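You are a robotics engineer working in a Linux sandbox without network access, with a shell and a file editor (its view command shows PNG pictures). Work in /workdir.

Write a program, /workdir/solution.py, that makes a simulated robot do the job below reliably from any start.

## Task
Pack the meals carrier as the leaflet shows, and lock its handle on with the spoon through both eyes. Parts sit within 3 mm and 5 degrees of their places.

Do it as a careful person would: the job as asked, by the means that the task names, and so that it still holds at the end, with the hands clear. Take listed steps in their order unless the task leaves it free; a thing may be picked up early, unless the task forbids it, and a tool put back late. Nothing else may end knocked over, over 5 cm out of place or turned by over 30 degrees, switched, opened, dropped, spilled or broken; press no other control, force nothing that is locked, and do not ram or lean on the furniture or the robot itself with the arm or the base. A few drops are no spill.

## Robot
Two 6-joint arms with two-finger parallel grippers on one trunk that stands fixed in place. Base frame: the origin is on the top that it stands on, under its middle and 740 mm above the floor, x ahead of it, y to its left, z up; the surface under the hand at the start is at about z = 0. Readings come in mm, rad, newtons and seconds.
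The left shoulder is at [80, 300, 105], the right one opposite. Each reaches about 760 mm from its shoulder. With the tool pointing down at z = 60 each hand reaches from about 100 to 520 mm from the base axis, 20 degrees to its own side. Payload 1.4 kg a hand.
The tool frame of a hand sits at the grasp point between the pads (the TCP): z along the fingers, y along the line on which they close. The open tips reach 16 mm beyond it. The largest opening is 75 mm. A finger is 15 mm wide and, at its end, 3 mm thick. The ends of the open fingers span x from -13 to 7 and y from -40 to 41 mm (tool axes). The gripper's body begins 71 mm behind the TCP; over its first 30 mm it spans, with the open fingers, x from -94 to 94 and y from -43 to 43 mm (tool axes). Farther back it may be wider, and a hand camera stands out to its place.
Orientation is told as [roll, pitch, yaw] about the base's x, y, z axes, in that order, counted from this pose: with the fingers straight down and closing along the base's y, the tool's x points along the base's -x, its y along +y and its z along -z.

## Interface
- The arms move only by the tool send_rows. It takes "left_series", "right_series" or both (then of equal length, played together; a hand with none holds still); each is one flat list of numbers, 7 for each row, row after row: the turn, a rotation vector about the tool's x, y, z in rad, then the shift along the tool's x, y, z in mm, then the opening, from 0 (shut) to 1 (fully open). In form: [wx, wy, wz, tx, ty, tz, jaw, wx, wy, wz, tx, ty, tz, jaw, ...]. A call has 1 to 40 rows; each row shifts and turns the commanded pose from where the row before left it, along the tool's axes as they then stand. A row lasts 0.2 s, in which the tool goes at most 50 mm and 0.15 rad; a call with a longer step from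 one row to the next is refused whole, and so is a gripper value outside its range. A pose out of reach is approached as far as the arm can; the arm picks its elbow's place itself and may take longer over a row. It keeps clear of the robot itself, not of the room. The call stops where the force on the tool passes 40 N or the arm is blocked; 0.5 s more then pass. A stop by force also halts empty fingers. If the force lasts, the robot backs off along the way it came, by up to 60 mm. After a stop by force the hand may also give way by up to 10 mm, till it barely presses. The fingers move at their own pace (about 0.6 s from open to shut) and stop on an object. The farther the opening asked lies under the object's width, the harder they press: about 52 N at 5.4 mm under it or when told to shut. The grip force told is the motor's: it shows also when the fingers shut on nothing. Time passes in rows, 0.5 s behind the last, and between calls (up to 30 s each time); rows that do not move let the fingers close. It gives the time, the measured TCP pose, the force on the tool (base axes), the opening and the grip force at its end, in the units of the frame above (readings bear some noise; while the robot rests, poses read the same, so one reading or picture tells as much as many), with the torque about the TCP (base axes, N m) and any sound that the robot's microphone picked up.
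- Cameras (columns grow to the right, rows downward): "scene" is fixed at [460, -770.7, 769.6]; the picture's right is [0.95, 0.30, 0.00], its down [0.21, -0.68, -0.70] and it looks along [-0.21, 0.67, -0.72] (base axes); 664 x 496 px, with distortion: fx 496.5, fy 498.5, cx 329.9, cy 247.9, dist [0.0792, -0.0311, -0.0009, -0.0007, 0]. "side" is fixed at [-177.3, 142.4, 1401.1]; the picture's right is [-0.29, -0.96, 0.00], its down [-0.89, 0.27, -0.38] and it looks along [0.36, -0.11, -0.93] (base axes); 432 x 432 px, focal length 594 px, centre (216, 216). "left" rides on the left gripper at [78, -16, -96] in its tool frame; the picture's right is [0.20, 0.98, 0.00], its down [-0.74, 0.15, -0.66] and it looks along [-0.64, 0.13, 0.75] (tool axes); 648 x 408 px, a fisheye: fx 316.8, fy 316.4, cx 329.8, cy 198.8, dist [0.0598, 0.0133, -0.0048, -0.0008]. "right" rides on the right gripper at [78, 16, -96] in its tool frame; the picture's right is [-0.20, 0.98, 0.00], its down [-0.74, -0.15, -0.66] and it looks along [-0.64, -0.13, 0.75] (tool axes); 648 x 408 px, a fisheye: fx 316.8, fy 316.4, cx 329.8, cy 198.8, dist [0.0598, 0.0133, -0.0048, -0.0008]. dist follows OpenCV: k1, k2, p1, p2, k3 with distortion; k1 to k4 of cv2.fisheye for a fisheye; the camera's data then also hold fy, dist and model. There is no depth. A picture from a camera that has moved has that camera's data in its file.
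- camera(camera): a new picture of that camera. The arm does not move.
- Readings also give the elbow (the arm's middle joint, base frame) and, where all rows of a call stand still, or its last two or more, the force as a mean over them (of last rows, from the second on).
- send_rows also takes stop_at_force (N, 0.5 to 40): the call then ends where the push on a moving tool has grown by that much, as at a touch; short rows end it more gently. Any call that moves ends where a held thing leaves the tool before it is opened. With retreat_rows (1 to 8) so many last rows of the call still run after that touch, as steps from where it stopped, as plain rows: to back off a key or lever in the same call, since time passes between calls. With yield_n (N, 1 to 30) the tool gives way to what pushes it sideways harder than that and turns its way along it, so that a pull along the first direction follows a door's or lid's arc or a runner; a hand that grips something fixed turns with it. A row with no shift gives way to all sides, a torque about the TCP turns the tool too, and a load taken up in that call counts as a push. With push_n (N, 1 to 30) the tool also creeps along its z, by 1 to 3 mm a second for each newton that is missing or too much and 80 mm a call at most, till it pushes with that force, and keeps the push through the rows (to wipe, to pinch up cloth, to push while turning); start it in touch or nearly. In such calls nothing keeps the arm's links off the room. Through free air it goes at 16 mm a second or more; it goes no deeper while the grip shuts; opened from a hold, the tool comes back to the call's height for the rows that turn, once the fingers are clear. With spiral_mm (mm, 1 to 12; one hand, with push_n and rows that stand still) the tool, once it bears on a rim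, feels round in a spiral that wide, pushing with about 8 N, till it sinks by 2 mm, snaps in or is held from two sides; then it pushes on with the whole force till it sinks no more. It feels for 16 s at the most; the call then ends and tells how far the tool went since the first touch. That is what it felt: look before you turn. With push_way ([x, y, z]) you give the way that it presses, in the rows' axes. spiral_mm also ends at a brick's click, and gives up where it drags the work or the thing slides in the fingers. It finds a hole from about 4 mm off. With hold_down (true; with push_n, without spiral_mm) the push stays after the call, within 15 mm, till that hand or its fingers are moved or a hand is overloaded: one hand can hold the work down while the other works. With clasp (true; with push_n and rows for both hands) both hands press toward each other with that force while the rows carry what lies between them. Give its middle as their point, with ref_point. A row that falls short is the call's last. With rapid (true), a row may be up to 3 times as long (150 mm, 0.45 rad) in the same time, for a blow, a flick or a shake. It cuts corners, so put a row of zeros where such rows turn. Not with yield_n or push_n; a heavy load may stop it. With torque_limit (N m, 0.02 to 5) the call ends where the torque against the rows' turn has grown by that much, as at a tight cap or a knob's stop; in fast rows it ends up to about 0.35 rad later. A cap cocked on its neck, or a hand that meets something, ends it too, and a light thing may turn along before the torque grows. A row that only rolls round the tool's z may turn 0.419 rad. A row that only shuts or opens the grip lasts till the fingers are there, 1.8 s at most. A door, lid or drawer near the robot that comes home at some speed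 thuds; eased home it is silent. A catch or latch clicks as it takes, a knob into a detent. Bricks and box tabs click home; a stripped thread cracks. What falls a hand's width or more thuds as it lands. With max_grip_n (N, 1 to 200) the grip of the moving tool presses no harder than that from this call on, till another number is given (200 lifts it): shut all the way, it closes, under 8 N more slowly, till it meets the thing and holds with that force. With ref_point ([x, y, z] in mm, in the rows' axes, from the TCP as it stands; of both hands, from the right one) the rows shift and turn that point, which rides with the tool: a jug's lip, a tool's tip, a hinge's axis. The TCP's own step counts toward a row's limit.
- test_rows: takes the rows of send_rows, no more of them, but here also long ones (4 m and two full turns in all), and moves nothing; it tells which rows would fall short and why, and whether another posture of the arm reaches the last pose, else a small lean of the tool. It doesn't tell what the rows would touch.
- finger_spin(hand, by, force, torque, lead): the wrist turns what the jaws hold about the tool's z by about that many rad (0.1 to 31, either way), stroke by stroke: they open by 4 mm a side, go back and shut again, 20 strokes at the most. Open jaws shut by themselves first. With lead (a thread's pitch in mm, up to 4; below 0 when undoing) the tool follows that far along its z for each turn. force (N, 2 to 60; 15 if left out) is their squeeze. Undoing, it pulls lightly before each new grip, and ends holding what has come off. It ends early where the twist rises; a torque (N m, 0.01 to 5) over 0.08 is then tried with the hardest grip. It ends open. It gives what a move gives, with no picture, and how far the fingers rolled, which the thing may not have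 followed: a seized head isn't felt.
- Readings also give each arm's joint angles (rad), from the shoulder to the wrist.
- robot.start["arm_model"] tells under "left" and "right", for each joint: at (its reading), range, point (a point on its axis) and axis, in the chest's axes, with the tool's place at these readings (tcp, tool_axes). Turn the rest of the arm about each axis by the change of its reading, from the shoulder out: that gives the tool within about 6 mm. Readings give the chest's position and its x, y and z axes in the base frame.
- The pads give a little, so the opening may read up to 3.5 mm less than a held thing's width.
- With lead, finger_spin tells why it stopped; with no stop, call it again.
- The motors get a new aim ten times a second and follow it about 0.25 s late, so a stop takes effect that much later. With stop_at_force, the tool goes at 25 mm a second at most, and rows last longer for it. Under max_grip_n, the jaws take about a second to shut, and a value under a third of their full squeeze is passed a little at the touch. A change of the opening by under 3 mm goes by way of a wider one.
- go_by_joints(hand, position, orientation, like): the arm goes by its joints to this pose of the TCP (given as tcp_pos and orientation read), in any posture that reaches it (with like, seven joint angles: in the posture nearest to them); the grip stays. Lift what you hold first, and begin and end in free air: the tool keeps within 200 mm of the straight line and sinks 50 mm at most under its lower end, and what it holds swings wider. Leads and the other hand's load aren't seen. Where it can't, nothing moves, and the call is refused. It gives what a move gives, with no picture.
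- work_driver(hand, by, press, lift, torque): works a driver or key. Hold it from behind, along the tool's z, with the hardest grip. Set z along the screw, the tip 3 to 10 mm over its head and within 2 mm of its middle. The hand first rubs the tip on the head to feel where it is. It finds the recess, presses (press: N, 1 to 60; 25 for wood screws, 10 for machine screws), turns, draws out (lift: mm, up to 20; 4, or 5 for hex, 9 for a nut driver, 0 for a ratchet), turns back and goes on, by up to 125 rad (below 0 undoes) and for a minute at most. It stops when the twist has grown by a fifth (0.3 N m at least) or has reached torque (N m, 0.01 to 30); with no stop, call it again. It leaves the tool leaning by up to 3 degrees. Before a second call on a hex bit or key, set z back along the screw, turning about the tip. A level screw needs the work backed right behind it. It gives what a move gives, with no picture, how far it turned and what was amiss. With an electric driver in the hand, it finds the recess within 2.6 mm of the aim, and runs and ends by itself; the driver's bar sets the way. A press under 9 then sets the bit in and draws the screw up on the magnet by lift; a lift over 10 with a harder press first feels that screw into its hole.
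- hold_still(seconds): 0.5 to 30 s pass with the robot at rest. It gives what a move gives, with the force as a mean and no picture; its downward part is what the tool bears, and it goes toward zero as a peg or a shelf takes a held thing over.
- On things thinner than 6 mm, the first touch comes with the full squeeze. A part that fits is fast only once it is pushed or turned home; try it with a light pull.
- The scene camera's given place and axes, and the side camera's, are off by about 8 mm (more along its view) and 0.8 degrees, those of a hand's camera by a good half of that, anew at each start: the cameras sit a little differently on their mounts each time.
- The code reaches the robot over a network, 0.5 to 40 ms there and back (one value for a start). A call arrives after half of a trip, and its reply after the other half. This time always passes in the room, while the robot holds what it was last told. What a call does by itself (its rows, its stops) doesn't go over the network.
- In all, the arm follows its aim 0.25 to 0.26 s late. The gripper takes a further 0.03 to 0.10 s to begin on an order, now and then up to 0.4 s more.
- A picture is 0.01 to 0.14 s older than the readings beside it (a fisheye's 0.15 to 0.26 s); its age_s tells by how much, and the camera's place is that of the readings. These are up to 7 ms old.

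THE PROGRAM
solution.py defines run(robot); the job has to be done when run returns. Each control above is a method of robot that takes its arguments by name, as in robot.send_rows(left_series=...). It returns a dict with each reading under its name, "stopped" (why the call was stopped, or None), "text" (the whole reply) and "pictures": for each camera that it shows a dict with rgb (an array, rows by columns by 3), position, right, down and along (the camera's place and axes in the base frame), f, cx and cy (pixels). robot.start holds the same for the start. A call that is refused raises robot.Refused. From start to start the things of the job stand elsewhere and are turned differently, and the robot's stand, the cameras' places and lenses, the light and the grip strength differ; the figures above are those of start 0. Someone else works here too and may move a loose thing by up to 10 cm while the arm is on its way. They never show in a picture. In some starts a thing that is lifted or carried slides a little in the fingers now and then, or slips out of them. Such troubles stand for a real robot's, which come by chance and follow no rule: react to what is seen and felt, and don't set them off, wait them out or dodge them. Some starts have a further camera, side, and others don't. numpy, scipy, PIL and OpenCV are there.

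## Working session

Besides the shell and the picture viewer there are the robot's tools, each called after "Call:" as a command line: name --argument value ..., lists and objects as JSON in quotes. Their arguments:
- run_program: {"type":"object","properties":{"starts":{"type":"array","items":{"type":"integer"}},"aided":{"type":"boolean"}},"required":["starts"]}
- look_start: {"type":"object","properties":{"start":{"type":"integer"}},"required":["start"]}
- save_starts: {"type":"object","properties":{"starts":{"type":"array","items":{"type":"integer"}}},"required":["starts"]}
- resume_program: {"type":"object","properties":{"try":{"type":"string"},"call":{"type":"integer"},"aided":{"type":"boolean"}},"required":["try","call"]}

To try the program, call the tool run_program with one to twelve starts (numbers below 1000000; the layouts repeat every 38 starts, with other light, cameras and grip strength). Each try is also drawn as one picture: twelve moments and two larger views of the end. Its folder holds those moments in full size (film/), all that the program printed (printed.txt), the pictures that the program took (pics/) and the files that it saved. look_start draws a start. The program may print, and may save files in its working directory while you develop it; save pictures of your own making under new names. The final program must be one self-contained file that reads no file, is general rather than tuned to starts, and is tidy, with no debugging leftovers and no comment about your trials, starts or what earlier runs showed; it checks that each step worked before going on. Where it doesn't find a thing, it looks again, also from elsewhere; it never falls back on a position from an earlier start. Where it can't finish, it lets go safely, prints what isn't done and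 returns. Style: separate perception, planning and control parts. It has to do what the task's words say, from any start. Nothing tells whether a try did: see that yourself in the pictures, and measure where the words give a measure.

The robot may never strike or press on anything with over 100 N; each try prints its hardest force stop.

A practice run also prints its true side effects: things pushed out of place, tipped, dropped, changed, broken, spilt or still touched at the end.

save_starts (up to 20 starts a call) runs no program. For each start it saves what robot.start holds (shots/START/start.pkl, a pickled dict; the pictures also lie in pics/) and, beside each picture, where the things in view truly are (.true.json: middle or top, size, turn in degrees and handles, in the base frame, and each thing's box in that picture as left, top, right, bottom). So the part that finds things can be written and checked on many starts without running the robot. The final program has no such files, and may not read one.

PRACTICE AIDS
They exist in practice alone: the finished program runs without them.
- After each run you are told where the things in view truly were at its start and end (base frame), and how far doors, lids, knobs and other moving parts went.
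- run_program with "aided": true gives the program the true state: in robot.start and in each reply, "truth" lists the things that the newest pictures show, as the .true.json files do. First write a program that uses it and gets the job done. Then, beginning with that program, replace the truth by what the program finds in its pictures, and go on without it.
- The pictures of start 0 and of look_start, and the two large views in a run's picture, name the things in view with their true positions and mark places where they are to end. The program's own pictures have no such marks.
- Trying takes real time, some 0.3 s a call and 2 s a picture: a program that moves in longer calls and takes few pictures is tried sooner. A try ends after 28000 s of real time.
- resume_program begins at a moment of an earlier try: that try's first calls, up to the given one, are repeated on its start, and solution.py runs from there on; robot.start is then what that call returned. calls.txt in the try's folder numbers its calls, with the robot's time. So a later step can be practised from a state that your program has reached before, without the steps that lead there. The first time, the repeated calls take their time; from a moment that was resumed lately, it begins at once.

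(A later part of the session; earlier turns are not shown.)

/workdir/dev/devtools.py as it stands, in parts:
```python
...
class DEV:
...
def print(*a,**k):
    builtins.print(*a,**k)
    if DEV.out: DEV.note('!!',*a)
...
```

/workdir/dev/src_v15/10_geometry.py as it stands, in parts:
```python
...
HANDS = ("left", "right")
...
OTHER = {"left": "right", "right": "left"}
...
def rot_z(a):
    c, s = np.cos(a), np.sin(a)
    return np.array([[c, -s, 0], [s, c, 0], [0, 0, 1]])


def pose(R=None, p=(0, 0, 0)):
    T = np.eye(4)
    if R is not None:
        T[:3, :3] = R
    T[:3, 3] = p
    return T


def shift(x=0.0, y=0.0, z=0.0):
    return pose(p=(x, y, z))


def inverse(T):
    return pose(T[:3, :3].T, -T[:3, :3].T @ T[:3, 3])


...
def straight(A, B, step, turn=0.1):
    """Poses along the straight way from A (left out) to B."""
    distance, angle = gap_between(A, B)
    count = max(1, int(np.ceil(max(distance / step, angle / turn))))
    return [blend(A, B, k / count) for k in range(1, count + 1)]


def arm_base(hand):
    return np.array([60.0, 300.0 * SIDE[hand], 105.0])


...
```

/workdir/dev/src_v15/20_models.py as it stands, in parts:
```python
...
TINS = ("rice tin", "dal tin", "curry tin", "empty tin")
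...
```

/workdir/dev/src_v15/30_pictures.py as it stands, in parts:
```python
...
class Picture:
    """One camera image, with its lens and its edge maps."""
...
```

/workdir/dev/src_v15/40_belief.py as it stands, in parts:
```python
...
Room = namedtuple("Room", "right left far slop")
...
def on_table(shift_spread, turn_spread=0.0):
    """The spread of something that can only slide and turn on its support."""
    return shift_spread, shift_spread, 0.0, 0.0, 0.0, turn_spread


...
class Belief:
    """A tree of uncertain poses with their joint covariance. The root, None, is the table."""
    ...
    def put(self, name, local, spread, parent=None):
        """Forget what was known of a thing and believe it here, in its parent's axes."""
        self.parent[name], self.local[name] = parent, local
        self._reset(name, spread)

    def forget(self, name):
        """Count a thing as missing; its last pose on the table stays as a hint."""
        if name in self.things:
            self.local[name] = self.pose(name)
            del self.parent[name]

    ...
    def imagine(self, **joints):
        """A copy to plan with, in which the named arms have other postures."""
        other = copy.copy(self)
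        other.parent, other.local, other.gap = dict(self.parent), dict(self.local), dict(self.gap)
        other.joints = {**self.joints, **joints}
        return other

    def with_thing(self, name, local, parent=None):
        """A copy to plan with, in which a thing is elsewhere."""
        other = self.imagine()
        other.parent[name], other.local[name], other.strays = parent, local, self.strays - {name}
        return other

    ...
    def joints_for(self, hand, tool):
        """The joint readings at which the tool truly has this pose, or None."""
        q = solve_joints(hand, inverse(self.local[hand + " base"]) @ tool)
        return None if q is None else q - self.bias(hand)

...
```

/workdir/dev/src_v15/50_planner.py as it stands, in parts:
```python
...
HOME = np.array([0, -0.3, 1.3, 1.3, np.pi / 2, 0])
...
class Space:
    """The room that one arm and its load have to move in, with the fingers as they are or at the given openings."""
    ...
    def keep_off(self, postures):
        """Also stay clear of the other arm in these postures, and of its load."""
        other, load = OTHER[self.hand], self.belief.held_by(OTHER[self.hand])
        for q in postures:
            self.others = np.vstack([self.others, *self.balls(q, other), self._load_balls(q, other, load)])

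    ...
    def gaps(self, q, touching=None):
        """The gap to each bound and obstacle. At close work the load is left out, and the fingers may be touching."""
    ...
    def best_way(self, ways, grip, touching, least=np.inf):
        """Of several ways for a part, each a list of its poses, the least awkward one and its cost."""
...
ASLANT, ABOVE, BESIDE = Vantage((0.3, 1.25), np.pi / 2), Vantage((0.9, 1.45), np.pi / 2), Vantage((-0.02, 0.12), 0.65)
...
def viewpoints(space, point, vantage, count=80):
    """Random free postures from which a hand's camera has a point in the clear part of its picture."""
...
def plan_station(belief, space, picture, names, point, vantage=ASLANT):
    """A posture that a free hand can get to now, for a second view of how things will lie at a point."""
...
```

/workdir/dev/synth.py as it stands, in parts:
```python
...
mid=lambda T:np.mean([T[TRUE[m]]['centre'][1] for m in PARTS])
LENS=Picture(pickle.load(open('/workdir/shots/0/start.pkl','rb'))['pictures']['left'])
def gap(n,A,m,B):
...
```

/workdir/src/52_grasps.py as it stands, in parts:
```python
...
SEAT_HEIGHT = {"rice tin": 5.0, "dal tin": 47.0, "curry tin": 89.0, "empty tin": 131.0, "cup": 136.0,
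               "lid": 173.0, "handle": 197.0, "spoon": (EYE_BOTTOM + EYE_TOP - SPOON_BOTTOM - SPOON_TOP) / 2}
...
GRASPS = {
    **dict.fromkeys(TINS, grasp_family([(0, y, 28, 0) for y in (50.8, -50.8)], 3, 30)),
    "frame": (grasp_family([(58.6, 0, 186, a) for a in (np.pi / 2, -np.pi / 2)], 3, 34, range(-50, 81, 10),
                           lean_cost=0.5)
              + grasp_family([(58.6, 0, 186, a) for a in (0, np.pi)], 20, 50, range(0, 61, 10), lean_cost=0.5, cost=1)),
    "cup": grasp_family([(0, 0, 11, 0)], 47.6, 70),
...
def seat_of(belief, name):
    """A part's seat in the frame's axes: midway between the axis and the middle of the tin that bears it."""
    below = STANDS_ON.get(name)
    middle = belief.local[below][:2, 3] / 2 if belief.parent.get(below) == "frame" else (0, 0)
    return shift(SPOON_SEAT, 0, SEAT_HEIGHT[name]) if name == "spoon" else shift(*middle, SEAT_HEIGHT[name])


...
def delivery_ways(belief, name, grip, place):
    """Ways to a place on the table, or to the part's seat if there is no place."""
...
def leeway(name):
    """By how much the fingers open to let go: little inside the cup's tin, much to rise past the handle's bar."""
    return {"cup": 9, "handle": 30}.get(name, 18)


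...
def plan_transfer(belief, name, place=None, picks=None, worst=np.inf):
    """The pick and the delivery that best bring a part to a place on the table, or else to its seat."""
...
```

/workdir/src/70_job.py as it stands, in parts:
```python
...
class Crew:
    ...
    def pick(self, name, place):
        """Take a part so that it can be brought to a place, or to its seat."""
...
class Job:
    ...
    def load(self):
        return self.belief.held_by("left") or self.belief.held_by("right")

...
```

View /workdir/runs/036_start248/film.png

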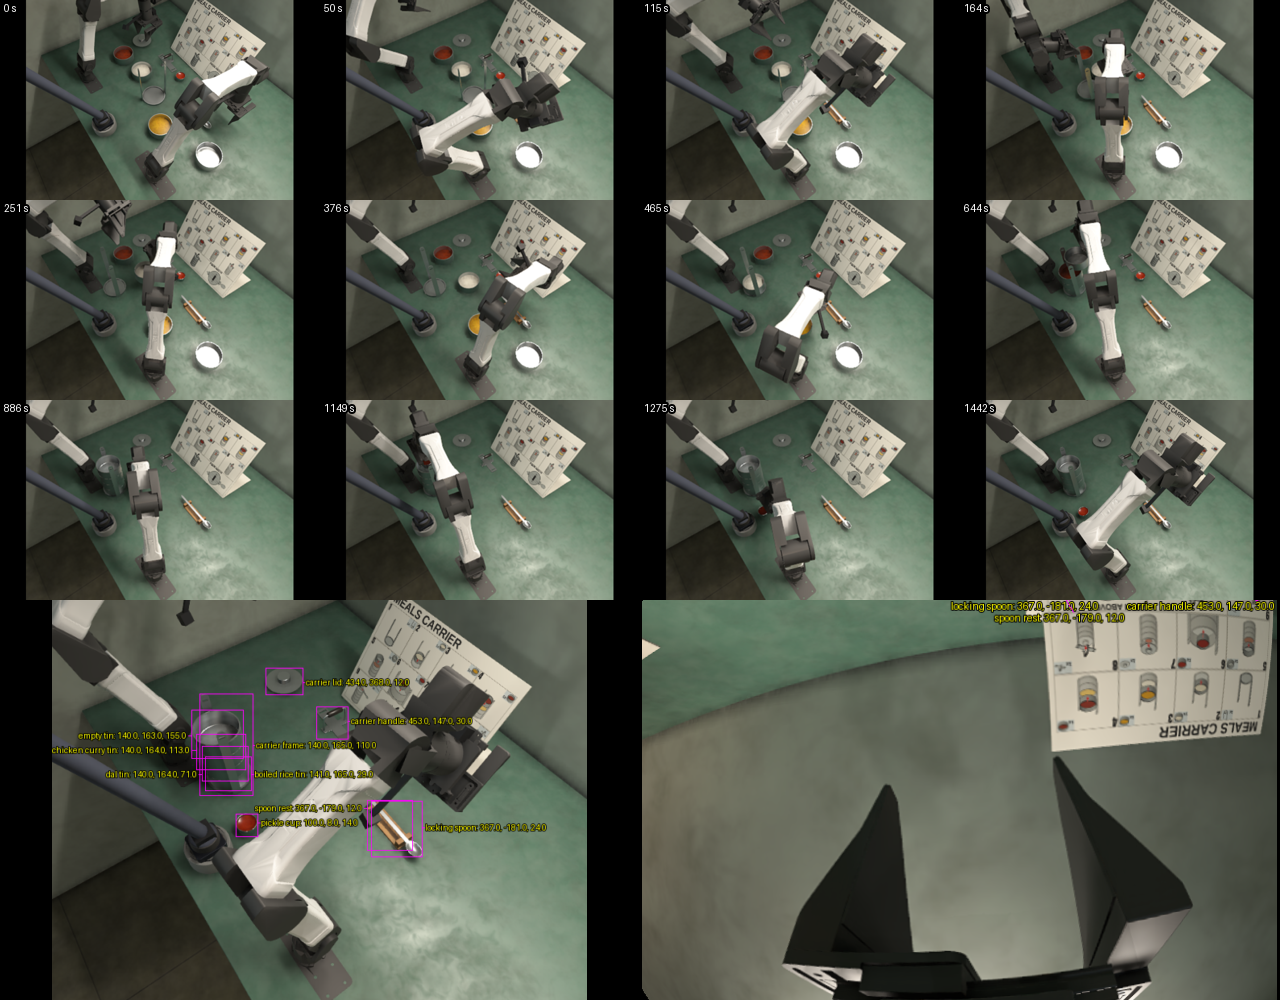

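```bash
cd /workdir; ls runs/036_start248 runs/036_start248/film; ls runs/036_start248/pics | wc -l; ls runs/036_start248/pics | head; ls runs/036_start248/pics | tail -4; head -5 runs/036_start248/calls.txt | cut -c1-300; cat dev/replay.py dev/finalstat.py
```

```text
runs/036_start248:
calls.txt
film
film.png
pics
printed.txt
solution.py

runs/036_start248/film:
00_0s.png
01_50s.png
02_115s.png
03_164s.png
04_251s.png
05_376s.png
06_465s.png
07_644s.png
08_886s.png
09_1149s.png
10_1275s.png
11_1442s.png
478
000_left.json
000_left.png
000_right.json
000_right.png
000_scene.json
000_scene.png
000_side.json
000_side.png
008_left.json
008_left.png
995_right.json
995_right.png
999_right.json
999_right.png
1 0.8 s go_by_joints
2 1.5 s go_by_joints
3 3.4 s send_rows
4 5.3 s send_rows
5 7.5 s send_rows
exec(open('/workdir/dev/lib.py').read())
DEV.quiet=True
def replay(r,name='spoon'):
    n=len(glob.glob(r+'/s*.pkl'));S=[pickle.load(open(r+'/s%03d.pkl'%k,'rb')) for k in range(n)]
    k=next(k for k in range(n) if S[k]['belief']['parent'].get(name) in HANDS);b=belief_of(S[k]);hold=b.local[name];looks=-1;k0=k
    BL=[int(l.split()[0]) for l in open(r+'/trace.txt') if 'BLOCKED' in l];F=[]
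    DEV.fit=lambda b,v,n,f,d:F.append('%s%d:%.2f%s'%(v.hand[0],f.count,f.support,'D'*int(d))) if n==name else 0
    while k<n:
        ks=[k,k+1] if k+1<n and S[k+1]['call']==S[k]['call']+1 else [k]
        V,_=load_views(r,ks);s=S[k];p=s['belief']['parent'].get(name)
        if p!=b.parent[name]: break
        b.track(V[0].readings)
        if k==k0: observe(b,V,name)
        elif len(ks)==1:
            if looks>=0: foresee_droop(b,hold,looks)
            looks+=1
            for m in ('lid','handle','frame',name): observe(b,V,m,loose=False)
        else:
            for m in (name,'frame'): admit_disturbance(b,m,.12)
            for m in ('frame','lid','handle'): observe(b,V,m,loose=m=='frame')
            pre=apply(b.relation('frame',name)[0],(-104,0,25.2))[2]
            observe(b,V,name)
            T=b.relation('frame',name)[0];t=S[ks[-1]]['truth'];tr=apply(inverse(true_pose(t['carrier frame'])),t['locking spoon']['centre'])
            print(k,int(s['t']),' '.join(F[-3:]),'x %.0f dx %.1f'%(abs(T[0,3]),abs(T[0,3])-abs(tr[0])),'tip y %.1f z %.1f'%tuple(apply(T,(-104,0,25.2))[1:]),'(%.1f) bowl %.1f'%(pre,apply(T,(83,0,25.2))[2]),'droop %.0f'%(-1e3*rotvec((inverse(hold)@b.local[name])[:3,:3])[1]),'BLOCKED'*any(0<x-s['t']<4 for x in BL),flush=True)
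        k+=len(ks)
if __name__=='__main__':
    for st in sys.argv[2:]: print('--',st);replay(rundir(int(sys.argv[1]),int(st)))
import re,glob,sys,numpy as np
np.set_printoptions(precision=1,suppress=True)
R={}
for f in sorted(glob.glob('/workdir/runs/0%s_*/trace.txt'%sys.argv[1])):
    last={}
    for l in open(f):
        m=re.search(r'SEATED (\w+).*?(\d\.\d\d) \[([^|]*)\|.*true \[([^\]]*)\]',l)
        if m: last[m[1]]=(float(m[2]),np.array(m[3].split(),float),np.array(m[4].split(),float),f.split('/')[-2])
    if 'spoon' not in last: continue
    sg=np.sign(last['spoon'][1][0]*last['spoon'][2][0])
    for v in last.values(): v[2][:2]*=sg
    for k,v in last.items(): R.setdefault(k,[]).append(v)
    if 'cup' in last: R.setdefault('cup-tin',[]).append((0,last['cup'][1]-last['empty'][1],last['cup'][2]-last['empty'][2],last['cup'][3]))
for k,v in R.items():
    def off(p):
        p=p[:2].copy()
        if k=='spoon': p[0]=abs(p[0])-19
        return np.linalg.norm(p)
    b=np.array([off(x[1]) for x in v]);t=np.array([off(x[2]) for x in v])
    print('%-8s'%k,len(v),'belief',np.percentile(b,[50,90,98,100]),'true(rounded)',np.percentile(t,[50,90,98,100]),[(v[i][3],round(b[i],1),round(t[i],1)) for i in np.argsort(-t)[:3]])
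np.set_printoptions(precision=2,suppress=True)
rng=np.random.default_rng(0);tot=0
for k,v in R.items():
    d=np.array([(x[2]-x[1])[:2]*(np.sign(x[1][0]) if k=='spoon' else 1) for x in v]);ok=np.abs(d).max(1)<4;d=d[ok]
    s=np.sqrt(np.maximum(0.01,(d**2).mean(0)-1/6))
    B=np.array([x[1][:2] for x in v])[ok]
    if k=='spoon': B[:,0]=np.abs(B[:,0])-19
    p=(np.linalg.norm(B[:,None]+rng.normal(size=(len(B),4000,2))*s,axis=2)>3).mean();tot+=p
    print(k,'mean',d.mean(0),'sigma',s,'P>3 %.4f'%p)
print(tot)
```

```bash
cd /workdir && cat > dev/t6.py <<'E'
import sys,cv2,numpy as np,json,glob
r=sys.argv[1];a,b=float(sys.argv[2]),float(sys.argv[3]);st=int(sys.argv[4]) if len(sys.argv)>4 else 1
ims=[]
for l in open(r+'/calls.txt'):
    w=l.split()
    if a<=float(w[1])<=b and 'camera' in l:
        for f in glob.glob(r+'/pics/%03d_*.png'%int(w[0])):
            j=json.load(open(f[:-3]+'json'));print(w[0],w[1],f[-9:-4],np.round(j['position']),np.round(j['along'],2))
            ims.append(cv2.putText(cv2.resize(cv2.imread(f),(432,272),interpolation=cv2.INTER_AREA),'%s %s %s'%(w[0],w[1],f.split('_')[-1][0]),(3,14),0,.5,(0,255,255)))
ims=ims[::st][:12];ims+=[ims[0]*0]*(-len(ims)%3);cv2.imwrite('/workdir/dev/a.png',np.vstack([np.hstack(ims[i:i+3]) for i in range(0,len(ims),3)]))
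E
python dev/t6.py runs/036_start248 860 950
```

```text
675 903.5 right [ 67.  54. 305.] [ 0.48  0.85 -0.21]
697 927.4 right [181.   3. 142.] [ 0.49  0.85 -0.21]
719 948.5 right [314.   2. 142.] [-0.48  0.86 -0.2 ]
```

View /workdir/dev/a.png

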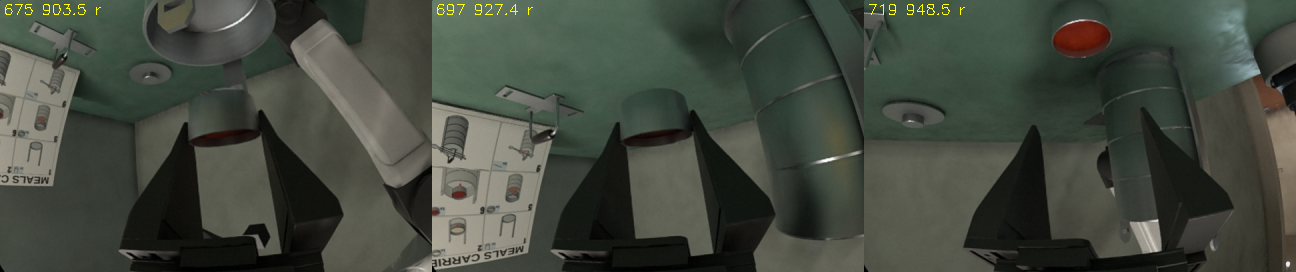

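```bash
cd /workdir && python dev/t6.py runs/036_start248 780 860; awk '$2>780 && $2<910' runs/036_start248/calls.txt | awk '{printf "%s:%s:%s ",$1,$2,substr($4,1,4)}'
```

```text
582 802.3 right [184. -73. 141.] [ 0.02  0.98 -0.2 ]
561:785.2:send 562:785.2:came 563:786.3:send 564:787.2:send 565:788.1:send 566:789.0:send 567:789.0:came 568:790.1:send 569:791.0:send 570:791.9:send 571:792.8:send 572:792.8:came 573:794.6:send 574:796.0:send 575:796.9:send 576:797.8:send 577:798.7:send 578:799.6:send 579:800.5:send 580:801.4:send 581:802.3:send 582:802.3:came 583:807.1:send 584:809.8:came 585:809.8:came 586:811.0:send 587:812.0:send 588:812.9:send 589:813.8:send 590:814.7:send 591:815.6:send 592:816.5:send 593:817.5:send 594:818.4:send 595:818.4:came 596:818.4:came 597:819.6:send 598:819.6:came 599:819.6:came 600:820.9:send 601:821.8:send 602:822.7:send 603:823.6:send 604:824.6:send 605:825.5:send 606:826.4:send 607:827.3:send 608:828.2:send 609:830.6:send 610:833.1:came 611:833.2:came 612:834.4:send 613:835.3:send 614:836.2:send 615:837.1:send 616:838.0:send 617:838.9:send 618:839.9:send 619:840.8:send 620:841.7:send 621:841.7:came 622:841.7:came 623:843.0:send 624:843.9:send 625:844.8:send 626:845.8:send 627:846.7:send 628:847.6:send 629:848.5:send 630:849.4:send 631:851.8:send 632:854.4:came 633:854.4:came 634:855.6:send 635:856.5:send 636:857.5:send 637:858.5:send 638:859.4:send 639:860.3:send 640:861.2:send 641:862.1:send 642:863.1:send 643:863.1:came 644:863.1:came 645:864.4:send 646:865.3:send 647:866.2:send 648:867.1:send 649:868.0:send 650:868.9:send 651:870.0:send 652:870.9:send 653:874.6:send 654:874.6:came 655:875.8:send 656:876.7:send 657:877.6:send 658:878.5:send 659:879.4:send 660:880.3:send 661:881.2:send 662:882.2:send 663:883.1:send 664:884.0:send 665:884.9:send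 666:885.8:send 667:887.1:send 668:888.1:send 669:889.0:send 670:889.9:send 671:890.8:send 672:891.7:send 673:892.6:send 674:903.5:send 675:903.5:came 676:904.7:send 677:905.6:send 678:906.5:send 679:907.4:send 680:907.4:came 681:908.5:send 682:909.5:send 
```

View /workdir/dev/a.png

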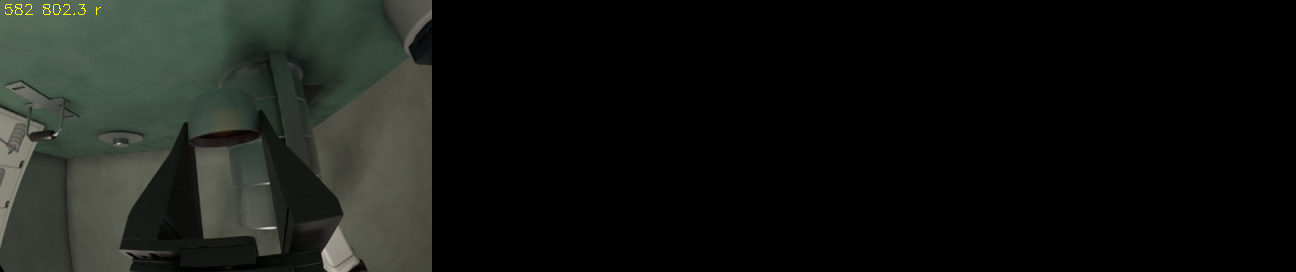

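```bash
cd /workdir && export OMP_NUM_THREADS=1 OPENBLAS_NUM_THREADS=1 && grep -n "def arm_base" -A3 src/10_geometry.py; grep -n "def link_balls" -A14 src/20_models.py; grep -n "^MAST\|^ARM_FOOT" -A2 src/20_models.py; cat > dev/t7.py <<'E'
exec(open('/workdir/dev/lib.py').read())
DEV.quiet=True
LENS=Picture(pickle.load(open('/workdir/shots/0/start.pkl','rb'))['pictures']['left'])
def scene(x,y,yaw):
    b=Belief({h:(HOME,75.) for h in HANDS})
    P={'frame':(x,y,yaw),'cup':(442,19,0),'lid':(434,368,0),'handle':(453,147,-93),'spoon':(367,-181,-92),'rest':(367,-179,-92),'leaflet':(628,14,-90)}
    for n,(x,y,a) in P.items(): b.put(n,pose(rot_z(np.radians(a)),(x,y,0)),on_table(1))
    for n in TINS: b.put(n,shift(z=SEAT_HEIGHT[n]),on_table(1),'frame')
    b.room=Room(-600,560,740,0);return b
if __name__=='__main__':
  b=scene(140,165,79)
  for n in ('cup','lid','handle','spoon'):
    tr=plan_transfer(b,n)
    if tr.pick is None: print(n,None);continue
    h,g=tr.pick.hand,tr.pick.grasp.grip;way=tr.delivery
    post=[b.joints_for(h,T@g) for a,c in zip(way[:1]+way,way) for T in straight(a,c,35)]
    bb=b.with_thing(n,inverse(g),h).imagine(**{h:post[0]});bb.gap[h]=tr.pick.grasp.width
    s=Space(bb.imagine(**{h:post[-1]}),OTHER[h]);s.keep_off(post);t=time.time()
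    v=viewpoints(s,way[-1][:3,3],ASLANT)
    N=['h','r','l','far']+[o[0] for o in s.obstacles]+['other','self']
    print(n,h,round(tr.cost,1),'lean',np.degrees(np.arccos(-g[2,2])).round(),len(v),'%.1fs'%(time.time()-t),{k:int(x) for k,x in zip(N,s.gaps(HOME)) if x<30},plan_station(bb,s,LENS,[n,'frame'],way[-1][:3,3]))
    b=b.with_thing(n,seat_of(b,n),'frame')
E
python dev/t7.py
```

```text
146:def arm_base(hand):
147-    return np.array([60.0, 300.0 * SIDE[hand], 105.0])
148-
149-
271:def link_balls(links):
272-    return np.vstack([moved_balls(T, balls) for T, balls in zip(links, LINK_BALLS)])
273-
274-
275-def balls_hide(balls, points, eye):
276-    ray, centres = points - eye, balls[:, :3] - eye
277-    length = np.linalg.norm(ray, axis=1, keepdims=True)
278-    ahead = ray @ centres.T / length
279-    t = np.clip(ahead, 0, length)
280-    return ((centres**2).sum(1) - 2 * t * ahead + t**2 < balls[:, 3] ** 2).any(1)
281-
282-
203:MAST = Shape([circle(48, 45, 8)], [Tube(54, 0, 140), Tube(34, 0, 1500)], 54)
204:ARM_FOOT = Shape([circle(36, 68, 8)], [Box((-36, 36), (-100, 100), (0, 68))], 107)
205-
206-# A finger in tool axes, y counted from its pad.
cup right 5.8 lean 36.0 1 1.6s {} [ 0.   -0.3   1.3   1.3   1.57  0.  ]
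lid left 2.5 lean 36.0 52 2.6s {} [ 0.8  -0.07  1.94  1.08  0.53  1.21]
handle left 1.9 lean 44.0 67 2.3s {} [ 0.93 -0.01  1.52  0.95  0.73  0.07]
spoon right 0.9 lean 28.0 0 1.4s {} [ 0.   -0.3   1.3   1.3   1.57  0.  ]
```

```bash
cd /workdir && export OMP_NUM_THREADS=1 OPENBLAS_NUM_THREADS=1 && cat > dev/t8.py <<'E'
__name__='x';exec(open('/workdir/dev/t7.py').read())
n=sys.argv[1]
def count(x,y,h):
    d=np.array([x,y])-arm_base('right')[:2];b=scene(x,y,np.degrees(np.arctan2(d[1],d[0])+.1))
    for m in ('cup','lid','handle','spoon','rest'): b.forget(m)
    b.put(n,shift(400,-400),on_table(1))
    best=(np.inf,None,None)
    for g in GRASPS[n][:14]:
        bb=b.with_thing(n,inverse(g.grip),h);s=Space(bb,h,(g.width,g.width+leeway(n)))
        way,c=s.best_way(delivery_ways(b,n,g.grip,None),g.grip,[],best[0]-g.cost)
        if way: best=(c+g.cost,way,g)
    c,way,G=best
    if way is None: return '   -     '
    g=G.grip;post=[b.joints_for(h,T@g) for a,c in zip(way[:1]+way,way) for T in straight(a,c,35)]
    bb=b.with_thing(n,inverse(g),h).imagine(**{h:post[0]});bb.gap[h]=G.width
    s=Space(bb.imagine(**{h:post[-1]}),OTHER[h]);s.keep_off(post)
    return '%4.1f/%-4d'%(c,len(viewpoints(s,way[-1][:3,3],BESIDE if n=='spoon' else ASLANT,30)))
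for y in (300,240,200,160,120,60,0,-60,-120,-160,-200,-260):
    print('%4d'%y,*[count(x,y,'right') for x in (130,160,190,220,260,320)],'|',*([count(x,y,'left') for x in (130,160,190,220,260,320)] if n!='spoon' else []),flush=True)
E
(python dev/t8.py cup > dev/o1 2>&1 &); python dev/t8.py spoon > dev/o2 2>&1; sleep 60; cat dev/o1; echo; cat dev/o2
```

```text
 300    -         -         -         -         -         -      |    -         -       8.8/30    4.1/30    3.3/30    3.0/30  
 240    -         -         -         -         -         -      |    -         -       6.2/30    3.9/30    3.0/30    3.0/30  
 200    -         -         -         -         -         -      |    -         -       5.7/30    4.0/30    3.0/30    3.0/30  
 160  4.1/0     5.2/0       -         -         -         -      |  7.3/30      -       5.5/30    3.9/30    3.0/30    3.0/30  
 120  3.0/2     3.0/3     3.0/10    3.3/12    4.1/21      -      |  3.6/30    4.0/30    5.0/30    3.9/30    3.1/30    3.0/30  
  60  2.9/17    3.0/22    3.0/23    3.0/30    3.0/30    3.0/30   |  3.0/30    3.1/30    3.3/30    3.7/30    3.1/30    3.0/30  
   0  2.7/25    2.7/27    2.7/30    2.7/30    2.9/30    3.0/30   |  2.7/25    2.8/23    3.1/30    3.6/30    3.1/30    3.0/30  

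 300  0.8/0     0.8/0     0.8/0     0.8/0     1.0/0     3.9/13   |
 240  0.1/0     0.1/0     0.1/0     0.4/0     0.4/0     0.4/25   |
 200  0.1/0     0.1/0     0.1/0     0.1/0     0.1/3     0.4/30   |
 160  0.1/0     0.1/0     0.1/1     0.1/5     0.1/14    0.1/30   |
 120  0.4/3     0.4/13    0.2/6     0.1/13    0.1/22    0.1/30   |
  60  5.4/10    3.5/19    1.8/30    1.4/30    0.9/30    0.1/30   |
   0    -         -         -         -         -       1.3/30   |
 -60    -         -         -         -         -         -      |
-120    -         -         -         -         -         -      |
-160    -         -         -         -         -         -      |
-200    -         -         -         -         -         -      |
-260    -         -         -         -         -         -      |
```

```bash
cd /workdir && export OMP_NUM_THREADS=1 OPENBLAS_NUM_THREADS=1 && pkill -f t8.py; cat > dev/t9.py <<'E'
import glob,re,numpy as np
R=[]
for f in sorted(glob.glob('/workdir/runs/0[23]*/trace.txt')):
    if int(f.split('/')[-2][:3])<24: continue
    s=open(f).read()
    if 'ERRAND spoon seat' not in s: continue
    t=s[s.index('ERRAND spoon seat'):]
    m=re.findall(r'frame +n\d+.*W\[(\S+) (\S+)',t)
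    if not m: continue
    x,y=map(float,m[-1]);d=np.hypot(x-60,y-300)
    se=[float(a) for a in re.findall(r'SEATED [\w ]+? (\d\.\d\d)',s)]
    R.append((d,x,y,t.count(' gate '),t.count('BLOCKED'),len(re.findall('!! Setback',t)),s.count(' gate '),max(se or [0]),f.split('/')[-2]))
R.sort()
for r in R[:26]: print('%.0f (%.0f,%.0f) gates %d blocked %d setbacks %d allgates %d worst %.2f %s'%r)
A=np.array([r[:8] for r in R])
for a,b in ((0,215),(215,240),(240,270),(270,330),(330,600)):
    k=(A[:,0]>=a)&(A[:,0]<b);print(a,b,k.sum(),A[k,3:].mean(0).round(2),np.median(A[k,3:],0))
E
python dev/t9.py
```

```text
169 (131,147) gates 5 blocked 0 setbacks 0 allgates 27 worst 0.44 033_start230
202 (181,138) gates 5 blocked 0 setbacks 0 allgates 27 worst 0.36 029_start192
214 (178,122) gates 6 blocked 1 setbacks 0 allgates 29 worst 0.53 033_start223
224 (230,155) gates 10 blocked 1 setbacks 1 allgates 46 worst 1.06 027_start170
226 (192,117) gates 5 blocked 0 setbacks 1 allgates 33 worst 0.35 027_start175
227 (252,178) gates 5 blocked 0 setbacks 0 allgates 29 worst 0.46 026_start167
230 (200,118) gates 7 blocked 0 setbacks 1 allgates 33 worst 0.48 028_start173
233 (181,100) gates 11 blocked 0 setbacks 2 allgates 43 worst 2.77 027_start172
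234 (229,138) gates 5 blocked 0 setbacks 0 allgates 34 worst 0.73 032_start211
237 (184,99) gates 4 blocked 0 setbacks 0 allgates 31 worst 0.98 032_start210
237 (251,160) gates 4 blocked 0 setbacks 0 allgates 26 worst 0.57 032_start209
237 (251,160) gates 4 blocked 0 setbacks 1 allgates 26 worst 1.02 024_start133
237 (252,160) gates 6 blocked 1 setbacks 0 allgates 35 worst 0.57 027_start171
239 (281,210) gates 5 blocked 0 setbacks 0 allgates 40 worst 0.61 025_start160
239 (280,208) gates 4 blocked 0 setbacks 0 allgates 34 worst 0.49 035_start236
239 (221,123) gates 7 blocked 0 setbacks 0 allgates 29 worst 0.44 025_start156
240 (228,129) gates 7 blocked 1 setbacks 1 allgates 29 worst 0.52 035_start232
243 (222,119) gates 4 blocked 0 setbacks 0 allgates 34 worst 0.44 032_start213
250 (251,138) gates 7 blocked 0 setbacks 0 allgates 33 worst 0.24 029_start187
252 (187,82) gates 4 blocked 0 setbacks 0 allgates 27 worst 0.61 033_start224
253 (231,114) gates 4 blocked 0 setbacks 0 allgates 26 worst 0.48 029_start194
253 (186,81) gates 4 blocked 0 setbacks 0 allgates 26 worst 0.46 029_start186
256 (290,188) gates 4 blocked 0 setbacks 0 allgates 30 worst 0.38 033_start219
256 (291,190) gates 4 blocked 0 setbacks 0 allgates 31 worst 0.67 025_start67
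284 (305,156) gates 6 blocked 0 setbacks 1 allgates 28 worst 0.41 028_start169
284 (315,175) gates 5 blocked 0 setbacks 0 allgates 40 worst 0.49 024_start67
0 215 3 [ 5.33  0.33  0.   27.67  0.44] [ 5.    0.    0.   27.    0.44]
215 240 14 [ 6.    0.21  0.5  33.43  0.79] [ 5.    0.    0.   33.    0.57]
240 270 7 [ 4.43  0.    0.   29.57  0.47] [ 4.    0.    0.   30.    0.46]
270 330 20 [ 5.1   0.    0.15 30.35  0.51] [ 5.    0.    0.   29.5   0.49]
330 600 44 [ 5.45  0.07  0.39 32.77  0.57] [ 5.    0.    0.   31.    0.55]
```

```bash
cd /workdir && python dev/t6.py runs/036_start248 1200 1442 5 | awk 'NR%5==1'; cat src/60_control.py
```

```text
941 1217.2 _left [202. 284. 352.] [ 0.99  0.14 -0.03]
995 1269.0 right [  73. -107.   48.] [0.32 0.95 0.06]
1072 1358.9 right [ 201. -282.  353.] [ 0.99 -0.13 -0.02]
1125 1429.1 right [161. -96. 121.] [-0.36  0.93  0.04]
# =============================================================================
# Control: one arm
# =============================================================================

PACE, LADEN_PACE = 45.0, 28.0  # mm a row in free travel
ROWS_PER_CALL = 40
# Checked steps: their length, whether each miss trims the command, and by how much one may fall short.
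# Where the hand or its load may touch, trimming would build up force.
Manner = namedtuple("Manner", "step steer shortfall")
BRISK, CREEP, PUSH, BACK = Manner(14, True, 8), Manner(7, True, 7), Manner(9.5, False, 4.2), Manner(14, False, 10)
FRICTION = 1e-3 * np.array([2.2, 3.8, 4.2, 3.6, 3.3, 3.2])  # rad by which a moving joint trails its aim
TRIM_LIMIT = 0.04
EMPTY_GAP = 0.7  # shut fingers that read less hold nothing


class Blocked(Setback):
    """Something is in the way of a hand or of its load."""


def read_arms(reply):
    """Joint angles and jaw opening of both arms. The angles are taken from the tool's pose, which reads finer."""
    readings = {}
    for hand in HANDS:
        R = Rotation.from_euler("xyz", reply[hand + "_orientation"]).as_matrix() @ FINGERS_DOWN
        q = solve_joints(hand, pose(R, reply[hand + "_tcp_pos"]))
        told = np.delete(reply[hand + "_joint angles"], 2)
        readings[hand] = told if q is None or np.abs(q - told).max() > 0.05 else q, reply[hand + "_finger_gap"]
    return readings


class Arm:
    """Sends an arm along postures and keeps the belief up with its readings."""

    def __init__(self, robot, belief, hand):
        self.robot, self.belief, self.hand = robot, belief, hand
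        self.bearing = False  # whether the part in the fingers hangs on the arm
        self.opening = FULL_GAP
        self.trail = []  # the postures by which the hand has come into a tight place
        self._start_over()

    def _start_over(self):
        self.posture = self.aim = self.belief.joints[self.hand]  # as last wanted, and as commanded for that
        self.command = tool_pose(self.hand, self.aim)  # where the rows sent so far have led
        self.trim, self.trimmed = np.zeros(6), 0  # what the joints were found to fall short by, and over how many steps
        self.anchored = False

    @property
    def tool(self):
        return self.belief.pose(self.hand)

    @property
    def wanted(self):
        return self.belief.links(self.hand, self.posture)[-1]

    def _take(self, reply):
        self.belief.track(read_arms(reply))
        DEV.reply(self, reply)  # DEV
        trouble = reply["stopped"] or next((key for key in reply if "out of reach" in key), None)
        if trouble:
            self._start_over()
            raise Setback(f"the {self.hand} arm stopped: {trouble}")

    def _send(self, aims):
        series = []
        for self.aim in aims:
            step = inverse(self.command) @ tool_pose(self.hand, self.aim)
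            # Rounded as the robot rounds them, so that the commanded pose stays known.
            turn, move = Rotation.from_matrix(step[:3, :3]).as_rotvec().round(4), step[:3, 3].round(1)
            self.command = self.command @ pose(rot(turn), move)
            series += [*turn.tolist(), *move.tolist(), self.opening / FULL_GAP]
        try:
            reply = self.robot.send_rows(**{self.hand + "_series": series})
        except self.robot.Refused as refusal:
            self._start_over()
            raise Setback(f"the {self.hand} arm refused a move: {refusal}") from refusal
        self._take(reply)

    def anchor(self):
        """Rows are relative: set the commanded pose outright, where the hand is, if a stop has left it unknown."""
        if self.anchored:
            return
        aim = self._aim_for(self.posture)
        command = tool_pose(self.hand, aim)
        angles = Rotation.from_matrix(command[:3, :3] @ FINGERS_DOWN).as_euler("xyz")
        with contextlib.suppress(self.robot.Refused):
            reply = self.robot.go_by_joints(hand=self.hand, position=command[:3, 3].tolist(),
                                            orientation=angles.tolist(), like=np.insert(aim, 2, 0).tolist())
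            self.aim, self.command, self.anchored = aim, command, True
            self._take(reply)

    def _sag(self, q):
        load = self.belief.held_by(self.hand)
        return sag(self.hand, q, load, self.belief.local[load]) if load and self.bearing else np.zeros(6)

    def _aim_for(self, q):
        return np.clip(q - self._sag(q) + self.trim, JOINT_LOW + 0.004, JOINT_HIGH - 0.004)

    def follow(self, postures, rest=2):
        """Travel through closely spaced postures, easing in and out."""
        self.trim, self.trimmed = np.zeros(6), 0
        aims = np.array([self.aim] + [self._aim_for(q) for q in postures])
        tools = [tool_pose(self.hand, aim) for aim in aims]
        steps = np.array([gap_between(a, b) for a, b in zip(tools, tools[1:])])
        pace = LADEN_PACE if self.belief.held_by(self.hand) else PACE
        progress = np.r_[0, np.cumsum((steps / (pace, pace * 0.003)).max(1) + 1e-9)]
        for count in range(1, ROWS_PER_CALL - rest + 1):
            speeds = np.minimum(1, np.minimum(np.arange(count) + 1, count - np.arange(count)) / 3)
            if speeds.sum() >= progress[-1]:
                marks = np.cumsum(speeds) / speeds.sum() * progress[-1]
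                self.posture = postures[-1]
                self._send([*np.transpose([np.interp(marks, progress, joint) for joint in aims.T]), *[aims[-1]] * rest])
                return
        self.follow(postures[:len(postures) // 2], 0)
        self.follow(postures[len(postures) // 2:], rest)

    def _posture_for(self, tool):
        q = self.belief.joints_for(self.hand, tool)
        if joint_margin(q) < -0.01:
            raise Setback(f"the {self.hand} arm can't reach that far")
        return q

    def advance(self, tool, point=(0, 0, 0), manner=BRISK):
        """Go straight to a true tool pose in short steps, checking where a point on the tool has got to."""
        way = unit(apply(tool, point) - apply(self.wanted, point))
        for T in straight(self.wanted, tool, manner.step + 0.5):
            self.posture = q = self._posture_for(T)
            self._send([self._aim_for(q + np.clip(2 * (q - self.belief.joints[self.hand]), -FRICTION, FRICTION))] * 2)
            miss = apply(T, point) - apply(self.tool, point)
            DEV.step(self, miss, way, rotvec(T[:3, :3] @ self.tool[:3, :3].T), manner.step, manner.steer, self.trimmed)  # DEV
            if miss @ way > manner.shortfall + (0 if self.trimmed else 10):
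                raise Blocked(f"something is in the way of the {self.hand} hand")
            if manner.steer:
                self.trimmed += 1
                change = max(0.4, 0.9 / self.trimmed) * (q - self.belief.joints[self.hand])
                self.trim = np.clip(self.trim + change, -TRIM_LIMIT, TRIM_LIMIT)

    def mark(self):
        self.trail.append(self.posture)

    def withdraw(self, marks=None):
        """Go back out along the trail, all the way or by so many marks."""
        for _ in self.trail[:marks]:
            self.advance(self.belief.links(self.hand, self.trail.pop())[-1])

    def bear(self, bearing):
        """Take up the weight of the part in the fingers, or leave it to what the part stands on."""
        before, self.bearing, self.trimmed = self._sag(self.posture), bearing, 0
        self._send([self.aim + share * (before - self._sag(self.posture)) for share in (0.5, 1)])

    def set_opening(self, gap):
        self.opening = float(np.clip(gap, 0, FULL_GAP))
        self._send([self.aim] * 3)
        return self.belief.gap[self.hand]
```

View /workdir/dev/a.png

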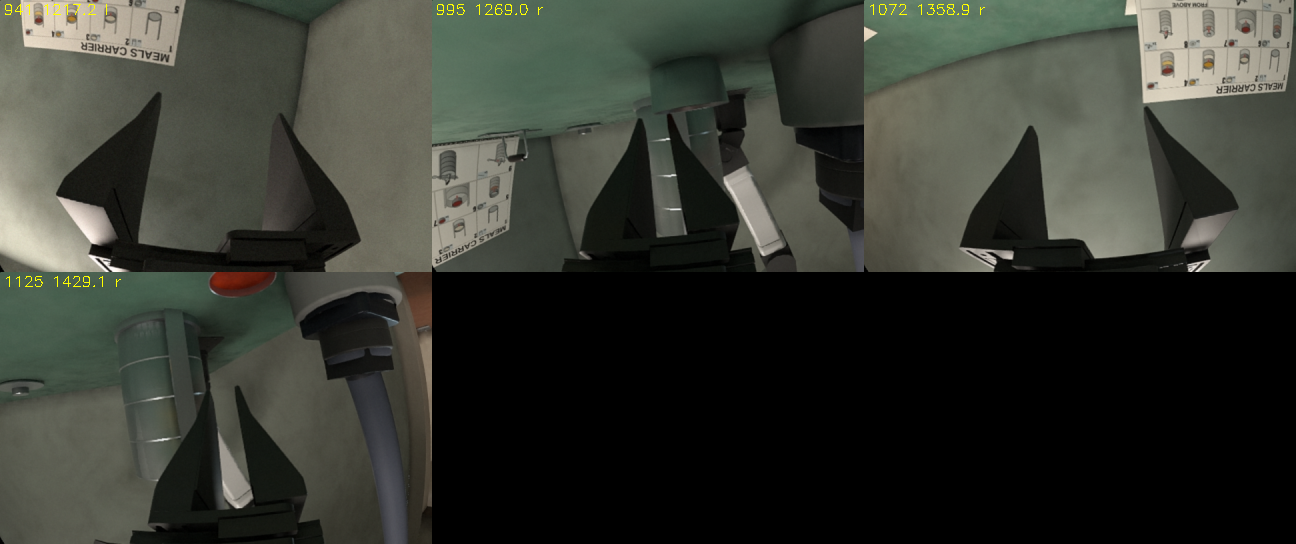

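```bash
cd /workdir && for f in runs/0[23]*/trace.txt; do awk -v f=$f '/ERRAND/{n=$3} / grip /{ if(n=="cup" && $4<40) print f,$0}' $f; done; grep -n '"cup"' -A3 src/20_models.py | head -30
```

```text
189:    "cup": cup_shape(),
190-    "lid": Shape([circle(53.4, 7.5, 80), circle(18, 24, 28)], [Tube(53.4, 4, 7.5), Tube(18, 0, 24)], 54),
191-    "handle": handle_shape(),
192-    "spoon": spoon_shape(),
--
197:PACKING_ORDER = TINS + ("cup", "lid", "handle", "spoon")
198-PARTS = ("frame",) + PACKING_ORDER
199-WEIGHT = {"frame": 2.4, "rice tin": 2.2, "dal tin": 2.2, "curry tin": 2.2, "empty tin": 0.7,
200:          "cup": 0.5, "lid": 0.8, "handle": 0.7, "spoon": 0.3}  # N
201-
202-STIFFNESS = 1000.0 * np.array([80, 80, 80, 10, 10, 10])  # of the joints, N mm / rad
203-MAST = Shape([circle(48, 45, 8)], [Tube(54, 0, 140), Tube(34, 0, 1500)], 54)
```

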